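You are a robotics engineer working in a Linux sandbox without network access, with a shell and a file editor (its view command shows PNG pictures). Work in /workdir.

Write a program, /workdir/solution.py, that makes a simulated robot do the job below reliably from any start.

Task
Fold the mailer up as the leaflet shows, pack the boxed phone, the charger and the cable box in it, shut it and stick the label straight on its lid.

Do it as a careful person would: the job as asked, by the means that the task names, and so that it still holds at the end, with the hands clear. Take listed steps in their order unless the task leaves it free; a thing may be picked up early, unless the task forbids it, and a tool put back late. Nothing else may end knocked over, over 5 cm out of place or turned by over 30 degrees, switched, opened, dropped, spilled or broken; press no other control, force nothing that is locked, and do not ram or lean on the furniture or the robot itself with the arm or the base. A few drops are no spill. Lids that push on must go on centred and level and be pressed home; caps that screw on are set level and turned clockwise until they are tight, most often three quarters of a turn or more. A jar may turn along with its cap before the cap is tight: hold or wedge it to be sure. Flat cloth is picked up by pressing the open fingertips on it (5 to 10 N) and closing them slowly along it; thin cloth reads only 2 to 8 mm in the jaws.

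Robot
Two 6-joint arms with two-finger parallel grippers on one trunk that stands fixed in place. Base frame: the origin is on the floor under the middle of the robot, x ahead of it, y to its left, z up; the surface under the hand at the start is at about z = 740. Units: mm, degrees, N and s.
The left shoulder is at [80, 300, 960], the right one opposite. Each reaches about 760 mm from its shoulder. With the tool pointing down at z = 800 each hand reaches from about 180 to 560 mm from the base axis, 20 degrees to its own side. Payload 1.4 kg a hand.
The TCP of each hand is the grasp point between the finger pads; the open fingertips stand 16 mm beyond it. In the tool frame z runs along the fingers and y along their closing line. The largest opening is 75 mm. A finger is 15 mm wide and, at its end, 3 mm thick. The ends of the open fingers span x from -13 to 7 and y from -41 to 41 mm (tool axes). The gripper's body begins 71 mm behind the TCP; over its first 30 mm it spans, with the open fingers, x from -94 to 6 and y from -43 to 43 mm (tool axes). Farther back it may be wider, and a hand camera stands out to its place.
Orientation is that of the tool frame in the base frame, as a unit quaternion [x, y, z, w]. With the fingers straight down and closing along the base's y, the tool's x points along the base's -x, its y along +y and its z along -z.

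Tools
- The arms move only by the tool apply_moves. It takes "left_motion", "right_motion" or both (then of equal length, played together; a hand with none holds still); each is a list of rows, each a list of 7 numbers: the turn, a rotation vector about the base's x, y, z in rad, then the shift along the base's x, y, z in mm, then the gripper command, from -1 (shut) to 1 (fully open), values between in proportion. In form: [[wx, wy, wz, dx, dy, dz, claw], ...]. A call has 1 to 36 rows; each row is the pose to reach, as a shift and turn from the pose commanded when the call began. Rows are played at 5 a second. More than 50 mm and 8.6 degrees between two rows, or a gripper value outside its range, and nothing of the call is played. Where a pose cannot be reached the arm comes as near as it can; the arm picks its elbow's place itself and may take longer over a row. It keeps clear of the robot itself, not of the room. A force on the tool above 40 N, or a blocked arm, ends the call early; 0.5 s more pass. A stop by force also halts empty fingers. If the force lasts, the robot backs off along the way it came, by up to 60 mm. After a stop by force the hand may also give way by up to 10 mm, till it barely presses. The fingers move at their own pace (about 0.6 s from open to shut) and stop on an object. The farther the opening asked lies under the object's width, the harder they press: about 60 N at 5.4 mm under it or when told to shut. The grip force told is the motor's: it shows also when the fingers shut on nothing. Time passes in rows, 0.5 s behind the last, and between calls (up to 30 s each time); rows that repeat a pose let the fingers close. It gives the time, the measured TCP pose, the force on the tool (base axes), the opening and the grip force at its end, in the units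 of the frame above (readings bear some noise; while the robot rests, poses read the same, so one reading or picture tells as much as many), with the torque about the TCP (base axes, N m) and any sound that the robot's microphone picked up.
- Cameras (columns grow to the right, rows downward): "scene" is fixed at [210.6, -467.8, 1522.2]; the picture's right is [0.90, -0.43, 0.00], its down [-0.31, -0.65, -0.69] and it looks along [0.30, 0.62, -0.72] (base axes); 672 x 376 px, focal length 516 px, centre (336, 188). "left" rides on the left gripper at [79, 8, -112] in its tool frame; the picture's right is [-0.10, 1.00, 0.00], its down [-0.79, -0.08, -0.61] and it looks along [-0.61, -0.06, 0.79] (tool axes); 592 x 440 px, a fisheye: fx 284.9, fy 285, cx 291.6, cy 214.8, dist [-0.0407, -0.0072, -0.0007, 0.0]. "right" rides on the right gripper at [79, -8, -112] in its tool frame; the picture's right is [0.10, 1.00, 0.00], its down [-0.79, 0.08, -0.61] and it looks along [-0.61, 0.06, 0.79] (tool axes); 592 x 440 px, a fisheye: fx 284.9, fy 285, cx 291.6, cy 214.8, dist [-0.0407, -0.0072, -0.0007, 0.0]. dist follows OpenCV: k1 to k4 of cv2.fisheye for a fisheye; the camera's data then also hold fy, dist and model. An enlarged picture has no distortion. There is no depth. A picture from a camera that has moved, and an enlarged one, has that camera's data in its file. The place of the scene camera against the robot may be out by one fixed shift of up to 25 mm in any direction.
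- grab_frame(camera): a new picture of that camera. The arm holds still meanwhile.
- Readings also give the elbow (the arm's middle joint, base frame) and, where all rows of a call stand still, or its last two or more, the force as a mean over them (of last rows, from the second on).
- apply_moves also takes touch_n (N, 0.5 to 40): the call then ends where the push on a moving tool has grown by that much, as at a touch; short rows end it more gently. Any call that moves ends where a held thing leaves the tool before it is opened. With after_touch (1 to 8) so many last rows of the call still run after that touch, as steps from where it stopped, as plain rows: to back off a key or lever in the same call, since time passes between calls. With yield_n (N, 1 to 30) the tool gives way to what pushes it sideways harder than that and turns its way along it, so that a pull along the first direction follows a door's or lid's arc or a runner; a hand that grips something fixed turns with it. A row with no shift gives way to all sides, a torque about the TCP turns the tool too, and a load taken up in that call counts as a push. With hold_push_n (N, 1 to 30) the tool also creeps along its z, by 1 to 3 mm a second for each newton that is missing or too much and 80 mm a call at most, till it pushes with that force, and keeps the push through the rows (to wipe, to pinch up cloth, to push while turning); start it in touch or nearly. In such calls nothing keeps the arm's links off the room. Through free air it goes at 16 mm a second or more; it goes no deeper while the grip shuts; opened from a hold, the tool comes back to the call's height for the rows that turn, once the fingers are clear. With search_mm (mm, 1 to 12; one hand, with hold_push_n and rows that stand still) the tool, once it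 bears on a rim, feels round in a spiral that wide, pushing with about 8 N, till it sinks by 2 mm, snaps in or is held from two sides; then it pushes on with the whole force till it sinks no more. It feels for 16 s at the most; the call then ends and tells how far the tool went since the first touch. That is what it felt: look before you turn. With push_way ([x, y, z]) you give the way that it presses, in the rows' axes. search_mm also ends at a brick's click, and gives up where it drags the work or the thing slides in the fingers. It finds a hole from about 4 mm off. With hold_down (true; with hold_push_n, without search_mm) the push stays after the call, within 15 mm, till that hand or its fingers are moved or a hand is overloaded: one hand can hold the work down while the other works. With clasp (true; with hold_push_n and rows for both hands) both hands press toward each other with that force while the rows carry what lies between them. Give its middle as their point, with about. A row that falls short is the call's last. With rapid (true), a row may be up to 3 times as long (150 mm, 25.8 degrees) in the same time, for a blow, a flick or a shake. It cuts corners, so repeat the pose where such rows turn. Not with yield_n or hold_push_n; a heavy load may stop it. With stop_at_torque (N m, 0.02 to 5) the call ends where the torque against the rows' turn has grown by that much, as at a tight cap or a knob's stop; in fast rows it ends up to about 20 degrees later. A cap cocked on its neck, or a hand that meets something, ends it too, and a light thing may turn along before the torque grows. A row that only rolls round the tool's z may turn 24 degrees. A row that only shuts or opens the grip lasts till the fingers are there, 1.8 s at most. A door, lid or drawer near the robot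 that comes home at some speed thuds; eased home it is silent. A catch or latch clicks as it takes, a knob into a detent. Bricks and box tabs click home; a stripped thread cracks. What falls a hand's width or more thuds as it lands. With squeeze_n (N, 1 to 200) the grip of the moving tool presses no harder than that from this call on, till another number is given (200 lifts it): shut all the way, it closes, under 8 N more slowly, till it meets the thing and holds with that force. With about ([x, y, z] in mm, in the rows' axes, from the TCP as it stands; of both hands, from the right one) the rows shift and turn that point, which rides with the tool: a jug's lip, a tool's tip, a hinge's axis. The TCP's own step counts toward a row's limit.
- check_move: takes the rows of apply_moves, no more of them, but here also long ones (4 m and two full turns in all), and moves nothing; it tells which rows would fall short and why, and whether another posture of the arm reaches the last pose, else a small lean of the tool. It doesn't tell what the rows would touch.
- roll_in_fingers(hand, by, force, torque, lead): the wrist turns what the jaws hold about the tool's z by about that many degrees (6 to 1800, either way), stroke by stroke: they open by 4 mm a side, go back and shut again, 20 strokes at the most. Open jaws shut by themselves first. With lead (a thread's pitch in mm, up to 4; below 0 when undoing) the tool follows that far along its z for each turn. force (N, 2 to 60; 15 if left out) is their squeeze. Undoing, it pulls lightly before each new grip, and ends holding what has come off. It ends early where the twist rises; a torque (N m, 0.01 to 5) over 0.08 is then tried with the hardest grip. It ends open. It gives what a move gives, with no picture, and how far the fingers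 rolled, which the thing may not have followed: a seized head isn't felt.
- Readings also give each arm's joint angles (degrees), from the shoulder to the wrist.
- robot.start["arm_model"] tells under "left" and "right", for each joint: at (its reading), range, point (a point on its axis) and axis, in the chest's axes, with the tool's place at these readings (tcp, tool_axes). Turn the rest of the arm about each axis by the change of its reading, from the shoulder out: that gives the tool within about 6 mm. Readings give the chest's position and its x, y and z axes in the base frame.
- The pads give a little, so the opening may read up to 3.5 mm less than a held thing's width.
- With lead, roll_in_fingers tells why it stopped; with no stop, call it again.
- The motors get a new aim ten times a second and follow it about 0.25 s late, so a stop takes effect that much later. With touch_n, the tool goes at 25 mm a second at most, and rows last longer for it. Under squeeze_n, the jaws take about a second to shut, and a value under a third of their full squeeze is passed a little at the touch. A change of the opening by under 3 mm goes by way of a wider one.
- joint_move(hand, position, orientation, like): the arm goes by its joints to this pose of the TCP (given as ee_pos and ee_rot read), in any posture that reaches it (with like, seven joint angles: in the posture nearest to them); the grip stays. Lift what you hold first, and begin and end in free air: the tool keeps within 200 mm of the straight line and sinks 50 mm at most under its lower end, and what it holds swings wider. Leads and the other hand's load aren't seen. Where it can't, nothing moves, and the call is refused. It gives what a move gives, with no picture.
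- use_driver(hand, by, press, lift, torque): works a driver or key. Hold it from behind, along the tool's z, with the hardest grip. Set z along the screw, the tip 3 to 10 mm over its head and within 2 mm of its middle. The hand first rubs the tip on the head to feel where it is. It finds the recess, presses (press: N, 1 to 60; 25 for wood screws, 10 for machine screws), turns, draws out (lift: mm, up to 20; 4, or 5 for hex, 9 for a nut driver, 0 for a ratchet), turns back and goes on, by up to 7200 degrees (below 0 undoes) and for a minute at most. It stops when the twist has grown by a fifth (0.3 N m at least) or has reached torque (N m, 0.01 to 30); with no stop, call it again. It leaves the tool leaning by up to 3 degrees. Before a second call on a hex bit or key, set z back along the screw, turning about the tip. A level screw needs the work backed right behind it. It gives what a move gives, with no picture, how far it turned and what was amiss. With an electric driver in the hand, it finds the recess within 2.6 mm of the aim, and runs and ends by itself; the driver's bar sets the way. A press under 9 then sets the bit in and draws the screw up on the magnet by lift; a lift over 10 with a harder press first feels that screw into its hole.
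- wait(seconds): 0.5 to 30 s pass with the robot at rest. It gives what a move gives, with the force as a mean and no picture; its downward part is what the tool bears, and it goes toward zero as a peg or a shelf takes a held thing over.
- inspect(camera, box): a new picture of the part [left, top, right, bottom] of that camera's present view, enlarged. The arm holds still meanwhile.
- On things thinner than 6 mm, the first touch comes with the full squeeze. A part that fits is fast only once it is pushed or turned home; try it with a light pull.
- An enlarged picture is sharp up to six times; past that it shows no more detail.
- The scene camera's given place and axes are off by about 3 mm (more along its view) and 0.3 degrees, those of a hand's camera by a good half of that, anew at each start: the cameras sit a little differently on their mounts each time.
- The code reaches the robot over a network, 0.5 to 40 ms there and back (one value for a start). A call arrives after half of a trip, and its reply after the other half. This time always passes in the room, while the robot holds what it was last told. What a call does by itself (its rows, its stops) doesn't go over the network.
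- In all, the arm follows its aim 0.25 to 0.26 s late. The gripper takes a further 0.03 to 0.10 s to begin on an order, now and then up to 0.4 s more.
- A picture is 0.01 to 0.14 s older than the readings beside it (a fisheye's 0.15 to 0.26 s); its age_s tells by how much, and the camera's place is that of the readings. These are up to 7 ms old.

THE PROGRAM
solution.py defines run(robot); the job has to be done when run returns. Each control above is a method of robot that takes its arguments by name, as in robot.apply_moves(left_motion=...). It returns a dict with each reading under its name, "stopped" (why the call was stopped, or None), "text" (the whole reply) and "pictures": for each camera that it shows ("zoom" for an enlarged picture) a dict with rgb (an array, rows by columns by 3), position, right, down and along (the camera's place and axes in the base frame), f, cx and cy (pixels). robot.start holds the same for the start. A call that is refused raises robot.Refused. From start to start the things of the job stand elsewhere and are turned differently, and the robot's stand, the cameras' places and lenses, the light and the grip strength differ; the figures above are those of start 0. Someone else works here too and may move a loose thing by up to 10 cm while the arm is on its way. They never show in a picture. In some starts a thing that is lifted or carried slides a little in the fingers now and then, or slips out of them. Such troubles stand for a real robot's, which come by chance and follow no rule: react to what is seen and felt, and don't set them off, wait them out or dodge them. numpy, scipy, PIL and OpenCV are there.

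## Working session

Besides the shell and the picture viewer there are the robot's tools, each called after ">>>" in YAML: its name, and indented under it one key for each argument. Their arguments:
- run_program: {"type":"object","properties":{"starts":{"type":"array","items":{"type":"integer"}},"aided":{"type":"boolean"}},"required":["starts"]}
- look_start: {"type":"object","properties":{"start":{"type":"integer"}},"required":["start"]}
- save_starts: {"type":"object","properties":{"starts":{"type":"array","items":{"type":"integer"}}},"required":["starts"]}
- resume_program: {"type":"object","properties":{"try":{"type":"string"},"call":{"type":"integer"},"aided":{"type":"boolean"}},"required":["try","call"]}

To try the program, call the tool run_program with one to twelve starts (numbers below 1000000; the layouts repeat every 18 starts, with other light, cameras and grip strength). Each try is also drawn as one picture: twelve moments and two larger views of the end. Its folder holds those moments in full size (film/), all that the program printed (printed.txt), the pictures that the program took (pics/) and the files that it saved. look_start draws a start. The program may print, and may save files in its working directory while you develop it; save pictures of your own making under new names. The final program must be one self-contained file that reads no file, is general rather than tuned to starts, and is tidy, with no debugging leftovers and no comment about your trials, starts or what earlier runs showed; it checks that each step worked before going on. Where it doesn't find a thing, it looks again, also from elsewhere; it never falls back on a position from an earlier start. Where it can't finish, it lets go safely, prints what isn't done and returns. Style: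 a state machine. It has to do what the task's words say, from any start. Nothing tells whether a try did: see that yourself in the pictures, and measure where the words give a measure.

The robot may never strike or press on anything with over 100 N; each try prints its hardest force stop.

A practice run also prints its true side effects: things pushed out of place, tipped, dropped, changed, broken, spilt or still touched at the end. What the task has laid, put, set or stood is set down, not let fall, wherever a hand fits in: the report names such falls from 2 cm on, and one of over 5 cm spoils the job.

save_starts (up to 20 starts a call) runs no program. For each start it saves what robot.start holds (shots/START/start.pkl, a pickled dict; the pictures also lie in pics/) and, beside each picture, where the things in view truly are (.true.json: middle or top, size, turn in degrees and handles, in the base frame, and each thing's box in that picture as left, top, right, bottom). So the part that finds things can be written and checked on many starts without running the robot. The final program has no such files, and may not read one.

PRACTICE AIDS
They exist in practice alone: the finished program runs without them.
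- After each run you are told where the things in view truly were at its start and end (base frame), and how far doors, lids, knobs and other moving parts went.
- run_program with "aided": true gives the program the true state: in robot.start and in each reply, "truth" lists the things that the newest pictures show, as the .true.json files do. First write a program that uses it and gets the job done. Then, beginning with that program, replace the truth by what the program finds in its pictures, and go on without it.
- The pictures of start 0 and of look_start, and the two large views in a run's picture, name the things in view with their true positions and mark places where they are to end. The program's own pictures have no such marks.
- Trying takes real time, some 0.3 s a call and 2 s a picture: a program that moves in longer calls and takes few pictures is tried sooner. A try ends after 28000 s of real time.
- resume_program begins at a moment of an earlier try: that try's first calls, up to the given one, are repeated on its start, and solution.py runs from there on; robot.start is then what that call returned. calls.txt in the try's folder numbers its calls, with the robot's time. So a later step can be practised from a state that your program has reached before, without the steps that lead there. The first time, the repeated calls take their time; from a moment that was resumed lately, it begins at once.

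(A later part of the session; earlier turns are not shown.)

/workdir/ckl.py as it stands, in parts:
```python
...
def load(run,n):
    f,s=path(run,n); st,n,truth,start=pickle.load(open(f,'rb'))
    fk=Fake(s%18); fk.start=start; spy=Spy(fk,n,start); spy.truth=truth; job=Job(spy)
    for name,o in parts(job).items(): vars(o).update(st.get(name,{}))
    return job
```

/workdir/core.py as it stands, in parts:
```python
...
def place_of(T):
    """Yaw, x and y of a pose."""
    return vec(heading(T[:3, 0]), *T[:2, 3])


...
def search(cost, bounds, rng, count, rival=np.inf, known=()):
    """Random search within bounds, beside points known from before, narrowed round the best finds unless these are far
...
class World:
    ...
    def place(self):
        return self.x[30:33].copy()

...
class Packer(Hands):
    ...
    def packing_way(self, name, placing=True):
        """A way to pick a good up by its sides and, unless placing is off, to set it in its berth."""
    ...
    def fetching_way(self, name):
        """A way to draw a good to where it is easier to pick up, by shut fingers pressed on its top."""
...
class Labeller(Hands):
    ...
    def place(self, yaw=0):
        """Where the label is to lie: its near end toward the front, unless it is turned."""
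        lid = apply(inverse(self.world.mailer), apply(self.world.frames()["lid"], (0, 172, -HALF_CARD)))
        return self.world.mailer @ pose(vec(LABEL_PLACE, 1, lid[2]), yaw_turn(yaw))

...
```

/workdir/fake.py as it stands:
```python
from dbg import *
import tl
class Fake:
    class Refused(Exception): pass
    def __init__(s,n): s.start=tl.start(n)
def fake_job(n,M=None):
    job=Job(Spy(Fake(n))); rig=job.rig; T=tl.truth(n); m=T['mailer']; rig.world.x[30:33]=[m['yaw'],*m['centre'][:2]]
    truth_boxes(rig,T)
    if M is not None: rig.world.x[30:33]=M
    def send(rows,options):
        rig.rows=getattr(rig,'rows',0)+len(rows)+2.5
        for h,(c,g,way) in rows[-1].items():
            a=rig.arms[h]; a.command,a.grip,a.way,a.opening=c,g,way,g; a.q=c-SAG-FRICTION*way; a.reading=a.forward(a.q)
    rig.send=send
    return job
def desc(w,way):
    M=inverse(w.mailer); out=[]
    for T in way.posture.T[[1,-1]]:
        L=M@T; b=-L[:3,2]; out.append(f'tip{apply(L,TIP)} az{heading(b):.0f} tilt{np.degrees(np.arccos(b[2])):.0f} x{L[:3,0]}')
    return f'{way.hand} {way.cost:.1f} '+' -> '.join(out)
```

```bash
cd /workdir && for s in 19 20 21 22 24 25 26 28 31 32; do echo "-- $s"; grep -E 'crimp_back|raise_front|make_side|fold_wing' runs/095_start$s/out.txt | cut -c1-200 | head -7; done
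```

```text
-- 19
crimp_back: beR=-42 flap=11 lid=-24 back=105 beL=-42 front=20 m-95,411,-65 d[-1 -0 -10] beR:-12!-42 back:93!105 beL:-5!-42  CK185 t455 c102
raise_front: beR=-42 flap=11 lid=-24 back=87 beL=-42 front=82 m-101,426,-67 d[-1 0 -9] beR:-12!-42 beL:-5!-42  CK217 t512 c107
make_side L: beR=-41 flap=12 lid=-25 back=79 front=89 m-91,337,-100 d[-2 -1 -9] beR:-12!-41 back:87!79 beL:91!-50  CK306 t705 c151
make_side L: beR=-41 flap=12 lid=-25 back=79 front=89 m-91,337,-100 d[-2 1 -9] beR:-12!-41 beL:91!-50  CK310 t712 c152
make_side R: flap=12 lid=-25 back=78 front=87 m-89,339,-96 d[-2 0 -8] beR:91!-53 beL:91!-50  CK412 t913 c183
fold_wing L: the fingers have missed the mailer
fold_wing L: flap=12 lid=-28 back=80 front=87 m-89,339,-96 d[-2 1 -8] beR:91!-52 beL:91!-52  CK500 t1065 c206
-- 20
crimp_back: outerR=2 front=18 beR=-38 beL=-38 back=91 lid=-28 flap=12 m-108,408,118 d[1 -12 -1] beR:-12!-38 beL:-12!-38  CK187 t379 c53
raise_front: front=64 beR=-38 beL=-38 back=87 lid=-26 flap=12 m-125,444,105 d[0 -12 -1] beR:-7!-38 beL:-12!-38  CK222 t443 c58
raise_front: feR=-12 feL=-12 front=88 beR=-38 beL=-38 back=86 lid=-26 flap=13 m-106,418,118 d[1 -13 -1] beR:-5!-38 beL:-12!-38  CK255 t518 c68
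make_side R: the move was stopped in row 16 (right hand): the arm was blocked; the commanded pose is now the measured one
make_side R: innerR=101 topR=78 outerR=90 feR=90 feL=-13 front=88 beR=-48 innerL=2 beL=-38 back=78 lid=-26 flap=13 m-105,416,129 d[0 -12 -2] innerR:109!101 topR:70!78 beR:79!-48 beL:-14!-38 back:92!78
make_side L: feL=86 front=86 outerL=52 topL=56 innerL=48 beL=83 back=83 lid=-26 flap=13 wingL=-2 m-96,414,67 d[1 -12 1] innerR:100!86 topR:80!94 beR:91!-60  CK466 t968 c172
make_side L: feL=90 front=87 outerL=90 topL=78 innerL=101 beL=90 back=84 lid=-26 flap=13 m-97,415,66 d[1 -12 0] innerR:100!86 topR:80!94 feL:83!90 beR:91!-60 topL:60!78 beL:82!90  CK501 t1036 c182
-- 21
crimp_back: beR=-20 back=96 front=19 beL=-20 flap=14 lid=-18 m-93,397,13 d[-1 -5 -7] beR:-12!-20 back:87!96  CK131 t275 c32
raise_front: beR=-20 back=86 front=77 beL=-20 flap=14 lid=-18 m-93,399,15 d[-2 -5 -6] feL:-5!0 front:86!77  CK161 t338 c41
make_side R: beR=86 outerR=51 topR=56 innerR=31 back=87 feR=84 front=80 beL=-20 flap=14 lid=-19 m-92,401,23 d[-1 -4 -6] innerR:37!31 front:87!80  CK243 t498 c75
make_side R: beR=86 outerR=52 topR=56 innerR=31 back=85 feR=84 front=80 beL=-20 flap=14 lid=-19 m-92,404,23 d[-0 -4 -7]   CK267 t537 c81
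make_side R: the move was stopped in row 12 (right hand): the arm was blocked; the commanded pose is now the measured one
make_side R: beR=86 outerR=52 topR=56 innerR=31 back=85 feR=84 front=80 beL=-20 flap=14 lid=-19 m-92,408,26 d[-1 -5 -7]   CK293 t578 c87
make_side R: beR=86 outerR=52 topR=56 innerR=31 back=85 feR=84 front=80 beL=-20 flap=14 lid=-19 m-92,411,28 d[-1 -4 -7] innerR:53!31 front:87!80  CK317 t615 c93
-- 22
crimp_back: back=93 beR=-42 beL=-42 lid=-26 flap=10 front=16 m-77,394,-10 d[0 2 2] beR:-12!-42 beL:-13!-42  CK177 t370 c50
raise_front: back=93 beR=-42 beL=-42 lid=-26 flap=10 front=84 m-78,395,-9 d[0 -11 1] beR:-12!-42 beL:-6!-42 feL:-7!0 feR:-7!0  CK204 t422 c55
make_side L: innerL=24 topL=56 back=83 outerL=52 beR=-42 beL=-42 feL=83 lid=-26 flap=10 front=84 m-80,398,-23 d[2 1 19] innerL:80!24 back:92!83 outerL:70!52 beR:-11!-42 beL:13!-42 feR:-7!0  CK294 t609
make_side L: innerL=24 topL=56 back=83 outerL=52 beR=-42 beL=-42 feL=83 lid=-26 flap=11 front=84 m-80,398,-23 d[0 3 -9] innerL:103!24 topL:69!56 back:92!83 outerL:43!52 beR:-11!-42 beL:13!-42  CK298 t
make_side L: there is no place with room for this
make_side L: innerL=24 topL=56 back=83 outerL=52 beR=-42 beL=-42 feL=83 lid=-26 flap=11 front=84 m-80,398,-23 d[1 2 2] innerL:102!24 topL:70!56 outerL:44!52 beR:-11!-42 beL:11!-42 lid:-31!-26  CK303 t
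make_side L: there is no place with room for this
-- 24
crimp_back: front=18 beR=-36 beL=-73 back=102 lid=-25 flap=15 m-90,393,28 d[-0 3 1] beR:-12!-36 beL:-37!-73 back:91!102  CK153 t315 c35
raise_front: front=84 beR=-36 beL=-36 back=90 lid=-25 flap=15 m-91,396,29 d[-0 3 1] beR:-12!-36  CK180 t367 c40
make_side R: feR=90 outerR=90 topR=76 front=87 innerR=103 beR=90 beL=-36 back=86 lid=-26 flap=15 m-90,356,36 d[1 3 0] feR:-1!90 outerR:10!90 topR:54!76 innerR:3!103 beR:84!90  CK303 t626 c92
make_side R: front=88 beL=-36 back=85 lid=-27 flap=15 m-89,360,32 d[0 3 1]   CK366 t730 c111
make_side L: front=88 back=85 lid=-26 flap=15 m-89,358,33 d[-0 3 0]   CK456 t913 c145
fold_wing L: the fingers have missed the mailer
fold_wing L: front=88 back=86 lid=-28 flap=17 m-84,327,38 d[-1 2 1]   CK597 t1135 c179
-- 25
crimp_back: front=16 beR=-19 beL=-19 back=86 flap=13 lid=-19 m-93,390,51 d[-1 -3 -4] beR:-12!-19  CK167 t349 c42
raise_front: front=83 beR=-19 beL=-19 back=84 flap=13 lid=-19 m-99,403,52 d[-0 -4 -3]   CK194 t403 c47
crimp_back: front=83 beR=-44 beL=-19 back=109 flap=11 lid=-25 m-89,401,46 d[-1 -4 -3] beR:-12!-44 beL:-12!-19 back:94!109  CK226 t483 c58
make_side R: feR=84 topR=57 innerR=2 outerR=46 front=83 beR=-44 beL=-44 back=84 flap=11 lid=-26 m-89,403,60 d[1 -5 -21] innerR:80!2 outerR:70!46 front:88!83 beR:80!-44 beL:-7!-44 back:92!84  CK313 t66
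make_side R: feR=84 topR=57 innerR=2 outerR=46 front=83 beR=-44 beL=-44 back=84 flap=11 lid=-26 m-89,403,60 d[1 -5 -21] innerR:80!2 outerR:70!46 front:88!83 beR:80!-44 beL:-7!-44 back:92!84  CK317 t67
make_side R: feR=84 topR=57 innerR=2 outerR=46 front=83 beR=-44 beL=-44 back=84 flap=12 lid=-26 m-89,403,60 d[-1 -3 -3] topR:51!57 beR:80!-44 beL:-7!-44  CK321 t678 c107
make_side R: front=87 beL=-44 back=81 flap=12 lid=-26 m-90,405,58 d[-1 -3 -4] beR:91!-56 beL:-7!-44  CK349 t725 c110
-- 26
crimp_back: front=18 beL=-35 beR=-35 back=91 lid=-21 flap=12 m-93,398,26 d[-0 0 -1] beR:-12!-35  CK147 t316 c37
raise_front: the mailer is not where or as it should be
raise_front: front=18 beL=-35 beR=-35 back=87 lid=-21 flap=12 m-93,399,26 d[0 -1 -1] beR:-13!-35  CK162 t349 c45
raise_front: feL=-14 front=89 beL=-35 feR=-14 beR=-35 back=86 lid=-22 flap=12 m-93,399,26 d[-0 0 -1]   CK190 t398 c50
make_side L: front=87 feR=-15 innerR=2 beR=-35 back=86 lid=-24 flap=12 m-94,401,26 d[0 -1 -2]   CK277 t568 c80
make_side R: front=89 back=86 lid=-24 flap=12 m-95,371,80 d[-0 -1 -2]   CK399 t848 c164
fold_wing L: the fingers have missed the mailer
-- 28
crimp_back: front=18 beL=-19 back=117 lid=-19 flap=10 m-88,394,2 d[-1 -2 -8] beR:-20!0 back:86!117  CK187 t395 c59
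raise_front: feR=-6 feL=-6 front=86 beL=-19 beR=-19 back=87 lid=-19 flap=10 m-89,395,2 d[-1 -2 -9]   CK215 t447 c65
make_side R: innerL=2 feL=-7 front=87 beL=-18 back=86 lid=-20 flap=10 m-87,387,4 d[-1 -1 -8]   CK333 t700 c120
make_side L: front=87 back=86 lid=-20 flap=10 m-88,387,4 d[-1 -2 -9]   CK419 t873 c148
fold_wing L: front=87 back=86 wingL=88 lid=-17 flap=15 m-87,389,4 d[-1 -2 -9]   CK531 t1062 c170
fold_wing R: front=87 back=86 wingR=87 wingL=88 lid=-22 flap=60 m-89,389,7 d[-1 -1 -9]   CK560 t1128 c180
-- 31
crimp_back: beR=-71 front=13 back=99 lid=-21 flap=6 beL=-36 m-98,423,-45 d[-1 2 -7] beR:-12!-71 back:90!99  CK147 t315 c36
raise_front: feR=-7 beR=-36 front=86 back=88 lid=-22 feL=-7 flap=6 beL=-36 m-103,398,-34 d[-0 3 -7]   CK190 t410 c47
make_side R: front=87 back=86 lid=-23 feL=-8 flap=6 beL=-36 m-92,390,-38 d[-0 2 -6]   CK297 t622 c85
make_side L: front=87 back=86 lid=-24 flap=6 m-92,392,-39 d[-0 3 -6]   CK376 t773 c110
-- 32
crimp_back: flap=14 beL=-39 back=104 front=17 lid=-26 beR=-39 m-95,417,-15 d[1 -13 10] beL:-12!-39 back:91!104  CK192 t408 c43
raise_front: flap=14 beL=-39 back=91 feL=-2 front=69 lid=-26 beR=-39 m-96,420,-13 d[2 -15 10] beL:-12!-39 front:84!69 feR:-7!0  CK222 t464 c47
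make_side L: flap=14 back=78 front=88 lid=-26 beR=-39 m-95,421,-12 d[1 -13 11] beL:91!-47 back:85!78  CK320 t667 c80
make_side R: flap=14 back=76 front=87 lid=-26 beR=81 feR=90 outerR=52 topR=36 innerR=71 m-95,427,-12 d[1 -14 11] beL:91!-48 back:81!76 feR:97!90 topR:44!36 innerR:63!71  CK423 t871 c112
make_side R: flap=14 back=82 front=86 lid=-26 beR=81 feR=90 outerR=52 topR=36 innerR=71 m-95,430,-10 d[1 -13 11] beL:91!-48 feR:97!90 topR:57!36 innerR:53!71  CK458 t942 c120
make_side R: flap=14 back=82 front=86 lid=-26 beR=81 feR=89 outerR=52 topR=36 innerR=71 m-95,437,-9 d[1 -14 12] beL:91!-48 feR:97!89 topR:46!36 innerR:62!71  CK493 t1011 c127
make_side R: flap=14 back=83 front=86 lid=-26 beR=81 feR=90 outerR=52 topR=36 innerR=71 m-95,442,-9 d[1 -13 12] beL:91!-48 feR:97!90 topR:51!36 innerR:57!71  CK528 t1080 c135
```

```bash
cd /workdir && cat runs/095_start30/out.txt | cut -c1-200; cat runs/095_start27/out.txt | cut -c1-200; ls runs/095_start27/pics | head -20; cat ckl.py tt.py lg.sh
```

```text
survey:  m-84,263,167 d[-2 7 -3]   CK21 t20 c4
  slide -84,263,167 for [-96 285 194] -> -89,273,180 #31 d[-1 11 -4] 
STOPPED 53 stopped in row 5 (left hand): the held thing left the tool; the commanded pose is now the measured one
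lift_flap: flap=21 m-88,276,178 d[-1 11 -3]   CK61 t139 c48
  track 68 FAILED 72/169 d[-2 11 -4] 
raise_back: the mailer is not where or as it should be
raise_back: flap=21 m-88,276,178 d[-2 10 -4]   CK75 t168 c55
raise_back: flap=27 m-88,276,179 d[-2 10 -5]   CK101 t221 c62
raise_back: the mailer has been moved
raise_back: flap=27 m-88,277,180 d[-2 9 -5]   CK114 t244 c67
  track 121 FAILED 58/166 d[-3 11 -5] 
raise_back: the mailer is not where or as it should be
raise_back: flap=27 m-88,277,180 d[-2 9 -5]   CK127 t268 c74
survey: the pictures do not agree on the blank
survey: the pictures do not agree on the blank
survey: the pictures do not agree on the blank
survey: the pictures do not agree on the blank
survey: the pictures do not agree on the blank
000_left.json
000_left.png
000_right.json
000_right.png
000_scene.json
000_scene.png
003_left.json
003_left.png
004_right.json
004_right.png
007_left.json
007_left.png
008_right.json
008_right.png
010_left.json
010_left.png
011_right.json
011_right.png
012_scene.json
012_scene.png
"""load a checkpoint offline: job=load('086_start4',48)"""
from fake import *
import re as _re
def path(run,n):
    d=glob.glob(f'/workdir/runs/{run}*')[0]; t=float([l for l in open(d+'/calls.txt') if l.startswith(f'{n} ')][0].split()[1]); s=int(d.split('start')[1])
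    fs=[f for f in glob.glob('/workdir/ck/*.pkl') if abs(float(os.path.basename(f).split('_')[0])-t)<0.11]
    import tl; m=tl.truth(s%18)['label']['centre']
    fs=[f for f in fs if pickle.load(open(f,'rb'))[1]==n]
    if len(fs)>1: fs.sort(key=lambda f:np.linalg.norm(pickle.load(open(f,'rb'))[0]['rig']['boxes'].get('label',(np.eye(4),))[0][:2,3]-m[:2]))
    return fs[0],s
def load(run,n):
    f,s=path(run,n); st,n,truth,start=pickle.load(open(f,'rb'))
    fk=Fake(s%18); fk.start=start; spy=Spy(fk,n,start); spy.truth=truth; job=Job(spy)
    for name,o in parts(job).items(): vars(o).update(st.get(name,{}))
    return job
"""replay recorded tracks: python tt.py RUN_startN call [draw]"""
from fake import *
import sys
def load(run,n):
    rec=pickle.load(open(f'runs/{run}/tr_{n:04d}.pkl','rb')); f=Fake(0); f.start={**f.start,'arm_model':rec['model']}
    job=Job(Spy(f)); w=job.world; w.x,w.P,w.tip_marks=rec['x'].copy(),rec['P'].copy(),rec['marks']
    [w.lock(e) for e in SIGN if rec['true'].get('inner'+e,0)>95 and rec['true']['outer'+e]>88 and 'outer'+e not in rec['ranges']]
    return job,[unpack_view(d) for d in rec['views']],rec
def off(w,rec):
    m=rec['m']; return f'd[{wrap(w.x[30]-m[3]):.0f} {w.x[31]-m[0]:.0f} {w.x[32]-m[1]:.0f}] '+' '.join(f"{k}:{w.angles[k]:.0f}!{v}" for k,v in rec['true'].items() if abs(v-w.angles[k])>5)
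def picture(w,views,scale=1):
    ims=[draw(w.pic(v),w.frames(),scale) for v in views]; h=max(i.shape[0] for i in ims)
    cv2.imwrite('tmp.png',np.hstack([np.pad(i,((0,h-i.shape[0]),(0,0),(0,0))) for i in ims]))
if __name__=='__main__':
    job,views,rec=load(sys.argv[1],int(sys.argv[2])); w=job.world; fit=w.fit
    def f(*a,**k):
        r=fit(*a,**k); print(int(r[0]),int(r[1]),off(w,rec)); picture(w,views); return r
    w.fit=f; print(short(rec['true']),rec['m'],rec['ranges'],rec['moved'])
    try: job.eyes.track(views,rec['moved'],**rec['ranges'])
    except Trouble as e: print(e)
#!/bin/bash
# lg.sh RUN FROM TO [keys regex] : compact log
python - "$@" <<'P'
import sys,re,glob
f=glob.glob(f'/workdir/runs/{sys.argv[1]}*/log.txt')[0]; a,b=int(sys.argv[2]),int(sys.argv[3]); keys=sys.argv[4] if len(sys.argv)>4 else '.'; n=0
for l in open(f):
    t=l.split()
    if t[0].isdigit(): n=int(t[0])
    if not a<=n<=b or re.search('fly<|land<hold|release<|settle<',l): continue
    if t[0].isdigit():
        head,tail=l.split(' | '); 
        parts=re.split(r' (?=[LR]\[)',head)
        keep=[p for p in parts[1:] if not re.search(r'felt\[[^\]]* -(1[4-9]|2\d)\]|o2\.\d/(5|6)\d',p)] or parts[1:]
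        if len(parts)>2 and t[2].startswith(('braced<roll','roll')): keep=[p for p in parts[1:] if not re.search(r'o[12]\.\d/(5|6)\d',p)] or keep
        ang,m=tail.rsplit('m[',1)
        l=' '.join([t[0],t[2].split('<')[0],*[re.sub(r' F\d+','',re.sub(r'-?\d+\.\d*',lambda x:str(round(float(x[0]))),p)) for p in keep],*[x for x in ang.split() if re.match(keys,x)],re.sub(r'[\[\],]+',' ',m).strip()])
    print(l.strip()[:200])
P
```

```bash
cd /workdir && export OMP_NUM_THREADS=1; python tt.py 095_start30 68; cp tmp.png tmpa.png; python tt.py 095_start26 $(grep -m1 FAILED runs/095_start26/out.txt | awk '{print $2}'); cp tmp.png tmpb.png; python - <<'P'
import cv2,numpy as np
a,b=cv2.imread('tmpa.png'),cv2.imread('tmpb.png')
c=[cv2.imread(f'runs/095_start27/pics/{n}.png') for n in('003_left','004_right')]
cv2.imwrite('tmp.png',np.vstack([np.hstack([a,b]),np.hstack(c)]))
P
```

```text
flap=21 [276, 178, 741, -88, 0] {} (1, 3)
63 158 d[-2 11 1] 
72 168 d[-0 10 24] 
72 168 d[-0 10 24] 
72 168 d[-0 10 24] 
the mailer is not where or as it should be
front=18 beL=-35 beR=-35 back=87 lid=-21 flap=12 [399, 26, 742, -93, 0] {} (1, 3)
29 142 d[1 1 2] back earR:-13!-35
34 122 d[0 8 -29] back earR:-12!-35
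43 172 d[14 30 -54] back earR:-11!-35
53 277 d[28 58 -138] back earR:-14!-35
the mailer is not where or as it should be
```

View /workdir/tmp.png

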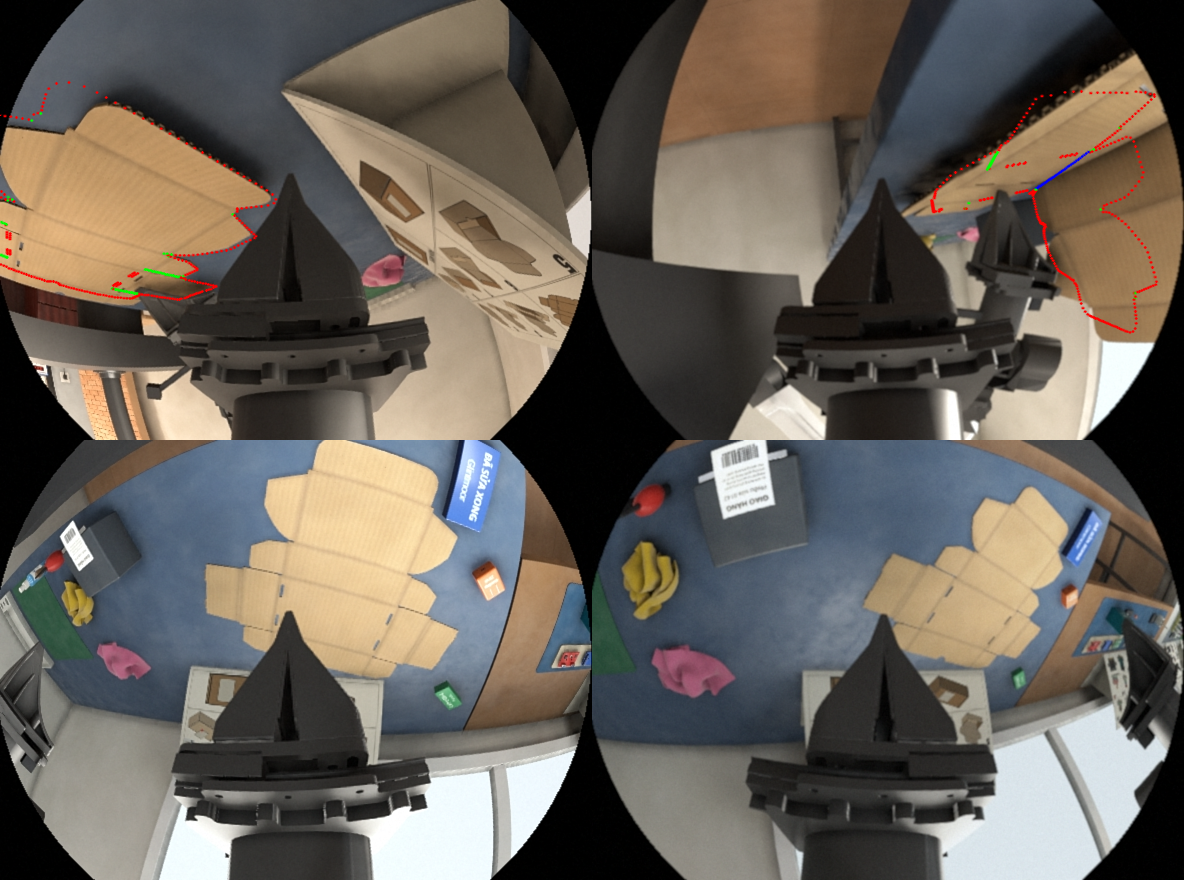

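```bash
cd /workdir && export OMP_NUM_THREADS=1; ./lg.sh 095_start21 205 243 'outerR|topR|innerR|front|back|beR|feR' | grep -v 'braced.*be[LR]=-' | cut -c1-165 | tail -42
```

```text
track 207  126/154 d[-1 -3 -6] feL:-6!0
208 push R[84 67 31] e[2 -2 -6] felt[0 0 0] beR=86 front=87 back=82 feR=80 402  18 -93  0
209 braced R[83 57 34] e[2 -2 -5] felt[0 -1 0] beR=86 front=88 feR=80 back=92 402  18 -93  1
211 braced R[123 69 72 ] e[0 0 -2 ] felt[-1 0 -1] front=87 beR=86 feR=80 back=87 402  18 -93  0
track 214  370/464 d[-1 -3 -7] feL:-6!0
track 216  294/318 d[-0 -7 -7]
217 roll L[-53 -56 44] e[-5 2 1] felt[1 -1 0] o3/56 front=85 back=87 feR=80 403  28 -93  8
218 roll R[194 -18 24] e[6 -1 -4] felt[-3 1 -2] front=85 back=86 feR=80 beR=86 404  32 -93  8
219 roll L[-42 -57 31] e[-4 1 0] felt[2 0 -12] o3/56 innerR=10 front=87 topR=10 outerR=13 feR=80 back=85 beR=86 401  23 -92  0
220 braced R[175 -14 69] e[1 2 2] felt[-1 0 0] innerR=9 front=87 topR=10 outerR=33 feR=80 beR=86 back=85 401  23 -92  0
221 braced R[149 -14 90] e[1 3 2] felt[-1 0 -1] innerR=8 front=87 topR=9 outerR=51 feR=84 beR=86 back=85 401  23 -92  0
222 braced R[122 -14 102] e[0 3 2] felt[-1 0 0] innerR=7 front=87 topR=8 outerR=67 feR=87 beR=86 back=85 401  23 -92  0
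223 braced R[97 -14 104] e[-1 2 2] felt[-1 0 0] innerR=6 front=87 topR=6 feR=88 outerR=81 beR=88 back=85 401  23 -92  0
224 braced R[86 -15 97] e[1 1 1] felt[-1 0 -2] o10/0 innerR=7 front=87 topR=8 feR=90 outerR=90 beR=90 back=85 401  23 -92  0
225 braced R[84 -15 82] e[0 -1 2] felt[-1 1 -3] o42/0 innerR=13 topR=31 front=87 feR=90 outerR=90 beR=90 back=85 401  23 -92  0
226 braced R[85 -14 64] e[0 -1 1] felt[0 1 -4] o56/1 topR=54 innerR=12 front=87 feR=90 outerR=90 beR=90 back=85 401  23 -92  0
227 braced R[82 -13 63] e[-5 0 2 ] felt[0 0 -5] o37/1 topR=60 innerR=10 front=87 feR=89 outerR=89 beR=89 back=85 401  23 -92  0
228 braced R[90 -14 55] e[1 0 -3] felt[0 -1 -4] o25/1 topR=93 innerR=10 feR=88 front=87 outerR=78 beR=88 back=85 401  23 -92  0
229 braced R[87 -16 53] e[-1 -1 1] felt[0 0 -9] o25/3 topR=93 innerR=10 feR=88 outerR=81 front=87 beR=94 back=86 401  23 -92  0
231 braced R[78 -15 51] e[-10 1 8] felt[1 2 -11] o25/4 topR=93 innerR=10 feR=90 outerR=90 front=87 beR=112 back=90 401  23 -92  0
232 braced R[79 -15 52] e[-7 1 22] felt[0 2 -15] o30/0 topR=93 innerR=11 feR=95 outerR=91 front=87 beR=113 back=90 401  23 -92  0
233 braced R[81 -16 50] e[-4 0 34] felt[-2 3 -19] o33/0 topR=92 innerR=15 feR=99 outerR=91 front=87 beR=112 back=91 401  23 -92  0
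234 braced R[78 -16 50] e[-11 1 33] felt[-2 3 -16] o24/11 topR=92 innerR=17 feR=99 outerR=91 front=87 beR=111 back=91 401  23 -92  0
235 lock R[84 -14 43] e[-9 2 22] felt[-1 2 -11] o13/24 topR=98 feR=90 outerR=89 innerR=62 front=87 beR=91 back=90 401  23 -92  0
TEXT 236 ["right hand out of reach, approached as far as the arm can: row 1 (row 1: the arm can't take that pose from this posture; short by 0.0 mm and 4.0 degrees)"
236 roll R[83 -15 45] e[-10 2 24] felt[-1 2 -12] o36/0 topR=88 innerR=43 feR=89 outerR=87 front=87 beR=89 back=90 401  23 -92  0
237 roll R[92 -27 89] e[-1 0 -1] felt[3 -1 0] o36/0 front=87 innerR=31 topR=56 feR=84 outerR=51 beR=86 back=87 401  23 -92  0
239 withdraw L[-70 -59 94 ] e[1 2 2] felt[0 0 0] o30/0 innerR=31 topR=56 feR=84 outerR=51 beR=86 front=80 401  23 -92  0
===== look
track 242  365/454 d[-1 -4 -6] innerR:37!31 front:87!80
===== make_side R
```

```bash
cd /workdir && export OMP_NUM_THREADS=1; for s in 24 25 31; do grep -E '^pack' runs/095_start$s/out.txt | cut -c1-150; done; cat > t1.py <<'P'
from ckl import *
for run,n in (('095_start25',473),('095_start31',401)):
    job=load(run,n); p=job.packer; rig=job.rig; w=job.world
    print(run,{k:place_of(v[0]).round().tolist() for k,v in rig.boxes.items()}, w.place.round())
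    for _ in range(2):
        way=p.packing_way('charger',False); print('pack',way.cost)
        way=p.fetching_way('charger'); print('fetch',way.cost); 
    why(job,way)
P
python t1.py
```

```text
pack phone: the fingers have missed the phone
pack phone: front=88 back=86 lid=-26 flap=15 m-89,358,33 d[-0 3 0]   CK473 t939 c150
pack phone: front=88 back=86 lid=-26 flap=15 m-89,358,33 d[-0 3 0]  box[-1,6,12]90 CK498 t975 c153
pack phone: front=88 back=86 lid=-26 flap=15 m-89,358,33 d[-0 3 0]  box[-1,6,12]90 CK501 t982 c154
pack charger: the charger is out of reach
pack charger: front=88 back=86 lid=-26 flap=15 m-89,358,33 d[-0 3 0]   CK515 t1005 c159
pack charger: the charger is out of reach
pack charger: front=88 back=86 lid=-26 flap=15 m-89,358,33 d[-0 3 -0]   CK527 t1024 c163
pack charger: front=88 back=86 lid=-26 flap=15 m-89,358,33 d[-0 3 0]  box[-1,6,12]90 cha[-49,11,35]179 CK556 t1063 c167
pack charger: front=88 back=86 lid=-26 flap=15 m-89,358,33 d[-0 3 0]  box[-1,6,12]90 cha[-49,11,35]179 CK559 t1069 c167
pack cable box: front=88 back=86 lid=-26 flap=15 m-89,358,33 d[-0 3 0]  box[-1,6,12]90 cha[-49,11,35]179 cab[29,9,31]-90 CK583 t1103 c170
pack cable box: front=88 back=86 lid=-26 flap=15 m-89,358,33 d[-0 3 0]  box[-1,6,12]90 cha[-49,11,35]179 cab[29,9,31]-90 CK586 t1109 c171
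pack phone: front=87 back=83 flap=12 lid=-27 m-91,404,55 d[-1 -4 -4] beR:91!-60 beL:91!-61 box[2,6,11]-90 CK473 t957 c157
pack phone: front=87 back=83 flap=12 lid=-27 m-91,404,55 d[-1 -4 -4] beR:91!-60 beL:91!-61 box[2,6,11]-90 CK476 t962 c158
pack charger: the charger is out of reach
pack charger: front=87 back=83 flap=12 lid=-27 m-91,404,55 d[-1 -4 -4] beR:91!-60 beL:91!-61  CK486 t979 c163
pack charger: front=87 back=83 wingL=2 flap=12 lid=-24 m-53,318,19 d[-39 82 32] beR:91!-60 beL:91!-61 box[2,6,11]-91 CK501 t1008 c166
pack charger: the charger is out of reach
pack charger: front=87 back=83 flap=18 lid=-24 m-58,309,-3 d[-0 -4 -2] beR:91!-60 beL:91!-60  CK517 t1038 c173
pack charger: front=87 back=83 flap=18 lid=-24 m-58,309,-3 d[-0 -4 -2] beR:91!-60 beL:91!-60 box[0,6,11]-91 CK540 t1077 c180
pack phone: front=87 back=86 lid=-24 flap=6 m-92,392,-39 d[-1 3 -6]  box[-2,2,12]90 CK401 t810 c114
pack phone: front=87 back=86 lid=-24 flap=6 m-92,392,-39 d[-1 3 -6]  box[-2,2,12]90 CK404 t816 c114
pack charger: the charger is out of reach
pack charger: front=87 back=86 lid=-24 flap=6 m-92,392,-39 d[-1 3 -5]   CK414 t834 c119
pack charger: the charger is out of reach
pack charger: front=87 back=86 lid=-24 flap=6 m-92,392,-39 d[-1 4 -6]   CK426 t851 c123
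pack charger: the charger is out of reach
pack charger: front=87 back=86 lid=-24 flap=6 m-92,392,-39 d[-1 4 -5]   CK436 t864 c127
pack charger: the charger is out of reach
pack charger: front=87 back=86 lid=-24 flap=6 m-92,392,-39 d[-1 4 -6]   CK448 t882 c132
095_start25 {'crossbar': [0.0, 0.0, 0.0], 'charger': [-76.0, 636.0, 218.0], 'cable box': [63.0, 700.0, 326.0], 'label': [-118.0, 505.0, -194.0], 'feeder': [-118.0, 541.0, -213.0], 'leaflet': [-4.0, 859.0, -128.0], 'phone': [-2.0, 404.0, 49.0]} [-92. 400.  51.]
pack 118.38314119141532
fetch 4.305075433458274
pack 118.91888268593245
fetch 3.8345597233152167
    left 3.8 tip[-172. 230. 25.] az-110 tilt16 x[ 1. -0.1 0.1] -> tip[-166. 28. 70.] az-110 tilt16 x[ 1. -0.1 0.1]
    margin [14. 20. 30. 29. 29.] worst q [ 1. 67. 38. 59. 84. 87.] table 42.0 {'charger': 0}
    card flap:27 flap:30 wingL:6 wingL:53 wingL:61
095_start31 {'crossbar': [0.0, 0.0, 0.0], 'charger': [-90.0, 663.0, 244.0], 'cable box': [36.0, 676.0, 145.0], 'label': [-102.0, 451.0, -428.0], 'feeder': [-102.0, 491.0, -437.0], 'leaflet': [2.0, 924.0, -97.0], 'phone': [-3.0, 395.0, -44.0]} [-93. 395. -45.]
pack 3.37834297954418
fetch 1.9990751048424138
pack 3.37834297954418
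fetch 1.8347239481881403
    left 1.8 tip[-305. 256. 26.] az-76 tilt25 x[ 1. -0.1 -0.2] -> tip[-292. 102. 71.] az-76 tilt25 x[ 1. -0.1 -0.2]
    margin [23. 28. 40. 39. 39.] worst q [ 3. 63. 47. 46. 98. 77.] table 43.0 {'charger': 0}
    card wingL:101 wingL:92 wingL:56 wingL:56 wingL:68
```

```bash
cd /workdir && sed -n 1,200p src/c_room.py | sed -n '/^def shortfall/,/^def find_path/p'; sed -n '/def rate/,/def travel/p' src/e_rig.py
```

```text
def shortfall(value, least, good):
    """Cost of a margin: nothing from good on, growing below that, prohibitive under least."""
    value = np.min(value)
    return 4 * (max(good - value, 0) / (good - least)) ** 2 + (PROHIBITIVE + least - value if value < least else 0)


PROHIBITIVE = 100.0


def search(cost, bounds, rng, count, rival=np.inf, known=()):
    """Random search within bounds, beside points known from before, narrowed round the best finds unless these are far
    worse than a rival's cost. cost(x) gives a cost and a result; the best such pair is returned, and its x."""
    low, high = np.array(bounds, float).T
    found = []
    for spread, keep in ((None, 0), (0.18, 6), (0.09, 4), (0.04, 2)):
        if spread is None:
            tried = np.array([*known, *rng.uniform(low, high, (count, len(low)))])
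        elif found[0][0] > rival + 2 * PROHIBITIVE:
            break
        else:
            seeds = np.array([x for _, _, x in found[:keep]])
            tried = seeds[rng.integers(keep, size=count // 2)] + rng.normal(size=(count // 2, len(low))) * spread * (high - low)
        found += [(*cost(x), x) for x in np.clip(tried, low, high)]
        found.sort(key=lambda item: item[0])
    return found[0]


def find_path(start, goal, free, low, high, rng):
    def rate(self, hand, stops, clouds):
        """Cost of a way for a hand, by its margins to the joints' limits and to all but the other arm; its posture.
        clouds keeps the mailer's shapes from one call to the next."""
        posture = self.posture(hand, stops)
        cost = shortfall(self.arms[hand].margin(posture.q - self.world.offset(hand)), 3, 15)
        cost += PROHIBITIVE * (np.abs(np.diff(posture.q, axis=0)) > 100).any()
        if cost >= PROHIBITIVE:
            return cost + 3 * PROHIBITIVE, posture
        cost += shortfall(posture.from_table(self.world.table), 4, 10)
        for name, box in self.boxes.items():
            clear = [name not in stop.touch for stop in stops]
            if any(clear) and name != "crossbar":
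                cost += shortfall(posture.from_box(*box)[clear], 6, 25)
        if (true := posture.from_box(*CROSSBAR).min()) < 60:
            told = Posture(self.arms[hand], posture.q - self.world.offset(hand) + SAG, posture.opening[:, 0])
            cost += shortfall(min(told.from_box(*CROSSBAR).min(), true + 6), 6, 25)
        cost += sum(shortfall(posture.from_clutter(*layer), 5, 25) for layer in self.clutter)
        if cost >= PROHIBITIVE:
            return cost + PROHIBITIVE, posture
        gaps = []
        for k, stop in enumerate(stops):
            key = tuple(sorted(stop.shape.items())), tuple(stop.touch)
            if key not in clouds:
                clouds[key] = card_cloud(self.world.frames(**stop.shape), stop.touch)
            gaps.append(posture.from_cloud(clouds[key], slice(k, k + 1)))
        cost += shortfall(gaps, -3, 10)
        hardest = max(stops, key=lambda stop: np.linalg.norm(stop.press))
        if cost < PROHIBITIVE and np.linalg.norm(hardest.press) > 5:
            told = self.commanded(hand, [hardest])
            cost += shortfall(min(told.points[..., 0].min() - CROSSBAR[1][0], told.from_box(*CROSSBAR)[0] + 10), 14, 40)
        return cost, posture

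    def make_room(self, hand, stops):
        """Take the other hand aside if it is in the way of these stops, unless it is at work."""
        other = OTHER[hand]
        if other not in self.busy and self.posture(hand, stops).from_arm(self.posture(other)).min() < 40:
            self.park(other)

    def withdraw(self, hand, length):
        """Take a hand back along its fingers, as far of this length as it gets."""
        for share in (1, 0.6, 0.3):
            with contextlib.suppress(OutOfReach):
                return self.go(hand, [shifted(self.here(hand), share * length)], 90)

    def park(self, hand):
        self.fly(hand, Stop(pose((320, 290 * SIDE[hand], 930), DOWN), self.arms[hand].grip))

    def travel(self, hand, stops):
```

```bash
cd /workdir && cat > t2.py <<'P'
import re,glob,sys
for f in sorted(glob.glob(f'runs/{sys.argv[1]}*/log.txt')):
    L=[l for l in open(f)]; cur=[]; end=None
    def flush():
        global cur
        if len(cur)>=13: print(f.split('/')[1][4:],end,' | '.join(cur[7:13]))
        cur=[]
    for l in L:
        if l.startswith('===== make_side'): flush(); end=l.split()[-1]
        if 'braced<roll' in l:
            g=lambda k:(re.search(r'\b'+k+r'=(-?\d+)',l) or [0,'0'])[1]
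            m=re.search(end+r'\[ ?(-?\d+)\.?\s+(-?\d+)\.?\s+(-?\d+)',l.split('|')[0])
            cur.append(f"o{g('outer'+end)} t{g('top'+end)} i{g('inner'+end)} be{g('be'+end)} b{g('back')} {abs(int(m[1])) if m else ''},{m[3] if m else ''}")
    flush()
P
python t2.py 095 | grep -v 'be-'; python t2.py 093| grep -v 'be-' | head -14
```

```text
start20 L o89 t68 i9 be89 b0 , | o90 t75 i10 be90 b0 , | o90 t85 i21 be90 b0 , | o90 t97 i43 be90 b0 , | o90 t98 i51 be90 b0 , | o90 t98 i54 be90 b0 ,
start21 R o89 t60 i10 be89 b85 , | o78 t93 i10 be88 b85 , | o81 t93 i10 be94 b86 , | o90 t93 i10 be112 b90 , | o91 t93 i11 be113 b90 , | o91 t92 i15 be112 b91 ,
start24 R o83 t75 i11 be89 b87 , | o83 t95 i8 be89 b87 , | o84 t89 i22 be89 b87 , | o88 t98 i40 be89 b88 , | o89 t98 i50 be89 b88 , | o89 t98 i55 be89 b88 ,
start24 R o90 t79 i101 be90 b86 , | o90 t79 i100 be90 b0 , | o90 t81 i99 be90 b86 , | o90 t81 i99 be90 b86 , | o90 t81 i99 be90 b86 , | o90 t81 i99 be90 b85 ,
start24 L o90 t63 i10 be90 b0 , | o90 t71 i10 be90 b0 , | o88 t95 i17 be90 b0 , | o88 t98 i37 be90 b0 , | o89 t98 i46 be90 b0 , | o89 t98 i52 be89 b0 ,
start26 L o90 t75 i10 be92 b84 , | o90 t89 i10 be91 b84 , | o90 t92 i35 be91 b84 , | o90 t99 i46 be90 b86 , | o90 t99 i51 be90 b86 , | o90 t98 i53 be90 b86 ,
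start26 R o86 t71 i10 be89 b0 , | o85 t94 i9 be89 b0 , | o85 t90 i23 be90 b0 , | o88 t98 i40 be89 b0 , | o89 t98 i48 be89 b0 , | o89 t98 i53 be89 b0 ,
start28 R o89 t70 i11 be89 b86 , | o90 t84 i10 be90 b86 , | o88 t98 i22 be89 b86 , | o88 t98 i41 be89 b86 , | o89 t98 i49 be89 b86 , | o89 t98 i52 be89 b86 ,
start28 L o90 t69 i10 be90 b0 , | o88 t94 i9 be89 b0 , | o88 t98 i24 be90 b0 , | o89 t98 i44 be90 b0 , | o89 t98 i50 be90 b0 , | o89 t98 i57 be90 b0 ,
start31 R o88 t68 i12 be89 b86 , | o88 t81 i10 be89 b86 , | o85 t89 i25 be89 b86 , | o89 t98 i46 be89 b86 , | o89 t98 i46 be89 b86 , | o89 t98 i50 be89 b86 ,
start31 L o90 t70 i10 be92 b0 , | o90 t89 i9 be92 b0 , | o89 t98 i27 be92 b0 , | o89 t98 i47 be91 b0 , | o89 t98 i54 be90 b0 , | o89 t98 i54 be90 b0 ,
start32 R o87 t71 i14 be94 b0 , | o91 t68 i23 be101 b0 , | o91 t67 i28 be101 b0 , | o90 t56 i76 be95 b0 , | o89 t48 i102 be89 b0 , | o89 t47 i104 be89 b0 ,
```

```bash
cd /workdir && ./lg.sh 095_start31 404 414 'zzz' | cut -c1-150 | head -20; ./lg.sh 095_start24 501 516 'zzz' | cut -c1-150 | head; sed -n '/^class Mover/,$p' src/k_move.py | sed -n '/def routes/,/def slide/p'
```

```text
===== look
track 413  344/429 d[-1 3 -5]
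===== pack charger
===== look
track 514  266/397 d[-0 3 0]
===== pack charger
    def routes(self, unfit, loose, room, bother):
        """Ways over the table, the best first, to places that differ. unfit(yaw, x, y) tells how ill places suit the work,
        bother what it costs to move at all."""
        here = self.world.place
        lines = [here[k] + step * np.arange(np.ceil((low - here[k]) / step), (high - here[k]) / step)
                 for k, (step, low, high) in enumerate(zip(self.STEPS, (here[0] - 180, min(215, here[1]), min(-225, here[2])),
                                                           (here[0] + 179, max(570, here[1] + 1), max(225, here[2] + 1))))]
        places = np.stack(np.meshgrid(*lines, indexing="ij"), -1)
        index, places = np.arange(places[..., 0].size).reshape(places.shape[:3]), places.reshape(-1, 3)
        passing, lack = self.hindrance(places, loose, room)
        links = []
        for step in list(itertools.product((-1, 0, 1), repeat=3))[14:]:
            inner = tuple(slice(max(-s, 0), n - max(s, 0)) for s, n in zip(step[1:], index.shape[1:]))
            a, b = (grid[(slice(None), *inner)].ravel() for grid in (index, np.roll(index, np.negative(step), (0, 1, 2))))
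            links.append((a, b, np.linalg.norm(step * vec(0.2, 0.12, 0.12)) * (1 + (passing[a] + passing[b]) / 2)))
        a, b, length = map(np.concatenate, zip(*links))
        start = np.argmin(np.abs(places - here).sum(1))
        effort, before = csgraph.dijkstra(csr_matrix((length, (a, b)), (len(places),) * 2), False, start, True)
        cost = effort + passing + lack + unfit(wrap(places[:, 0]), *places[:, 1:].T) + bother * (effort > 0)
        while cost.min() < 250:
            path = [np.argmin(cost)]
            while path[-1] != start:
                path.append(before[path[-1]])
            route = places[path[::-1]]
            route[:, 0] = np.unwrap(route[:, 0], period=360)
            yield route
            off = places - route[-1]
            cost[np.hypot(wrap(off[:, 0]) / 25, np.linalg.norm(off[:, 1:], axis=1) / (40 if len(route) > 1 else 10)) < 1] = np.inf

    def along(self, route, L, grip, touch):
        """The stops of a grip L, given in the mailer's frame, along a route."""
        places = [self.world.place, *route[2:-1:2], route[-1]]
        return [Stop(standing(place, self.world.table + HALF_CARD) @ L, grip, shape={"place": tuple(place)}, touch=touch) for place in places]

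    def carrying_way(self, route):
        """A way to take the mailer along a route, pinched by its front wall or by the flap of its raised lid."""
        world = self.world
        handles = [handle for handle in (("front", -92, 1), ("flap", 258, -1)) if world.frames()[handle[0]][2, 1] * handle[2] < -0.75]

        def build(flip, which, u, lean):
            name, v, inward = handles[min(int(which), len(handles) - 1)]
            L = inverse(world.mailer) @ world.frames()[name] @ tip_at(vec(u, v, 0), axes((np.tan(np.radians(lean)), inward, 0), flip * UP))
            stops = self.along(route, L, 0, (name, "lid") if name == "flap" else (name,))
            cost = (u / 45) ** 2 + (lean / 30) ** 2 + 3 * (name == "front" and abs(u) < 20)
            return cost, [shifted(stops[0], 45, 50), *stops, shifted(stops[-1], 45, 36)]
        return self.best_way(build, [(0, len(handles)), (-50, 50), (-40, 40)], count=30) if handles else None

    def shoving_way(self, route):
        """A way to drag the mailer by its base, without the route's turn."""
        return self.dragging_way(route[0] + (route - route[0]) * (0, 1, 1), ["base"]) if np.ptp(route[:, 1:], axis=0).any() else None

    def dragging_way(self, route, panels=EARS):
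        """A way to drag the flat blank along a route, by open fingertips pressed on an ear. On a larger panel the table
        would keep it from turning. The fingers lead by what they slip."""
        world = self.world
        route = route[0] + (route - route[0]) * (1.15, 1, 1)
        ears = [name for name in panels if world.frames()[name][2, 2] > 0.99]

        def build(flip, which, roll, lean):
            name = ears[min(int(which), len(ears) - 1)]
            centre = (PANELS[name]["poly"].min(0) + PANELS[name]["poly"].max(0)) / 2
            width = 42 / np.abs(polar(roll)).max()
            L = on_toe(vec(*centre, HALF_CARD), yaw_turn(roll) @ turn((0, lean, 0)) @ axes(-UP, (0, flip, 0)))
            stops = self.along(route, L, width, [name for name in NAMES if world.frames()[name][2, 2] > 0.99])
            tips = np.array([apply(stop.T, TIP) for stop in stops])
            cost = (lean / 25) ** 2 + (60 - width) / 10 + 4 * ramp(np.linalg.norm(tips[-1] - tips[0]) / (abs(route[-1, 0] - route[0, 0]) + 1), 1.5, 0.3)
            cost += shortfall(np.minimum(tips[:, 0] - self.eyes.table_edges[0], self.eyes.table_edges[1] - tips[:, 1]), 12, 40)
            return cost, [shifted(stops[0], 55), *stops, shifted(stops[-1], 55)]
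        return self.best_way(build, [(0, len(ears)), (-90, 90), (-35, 35)], count=40) if ears else None

    def slide(self, route):
```

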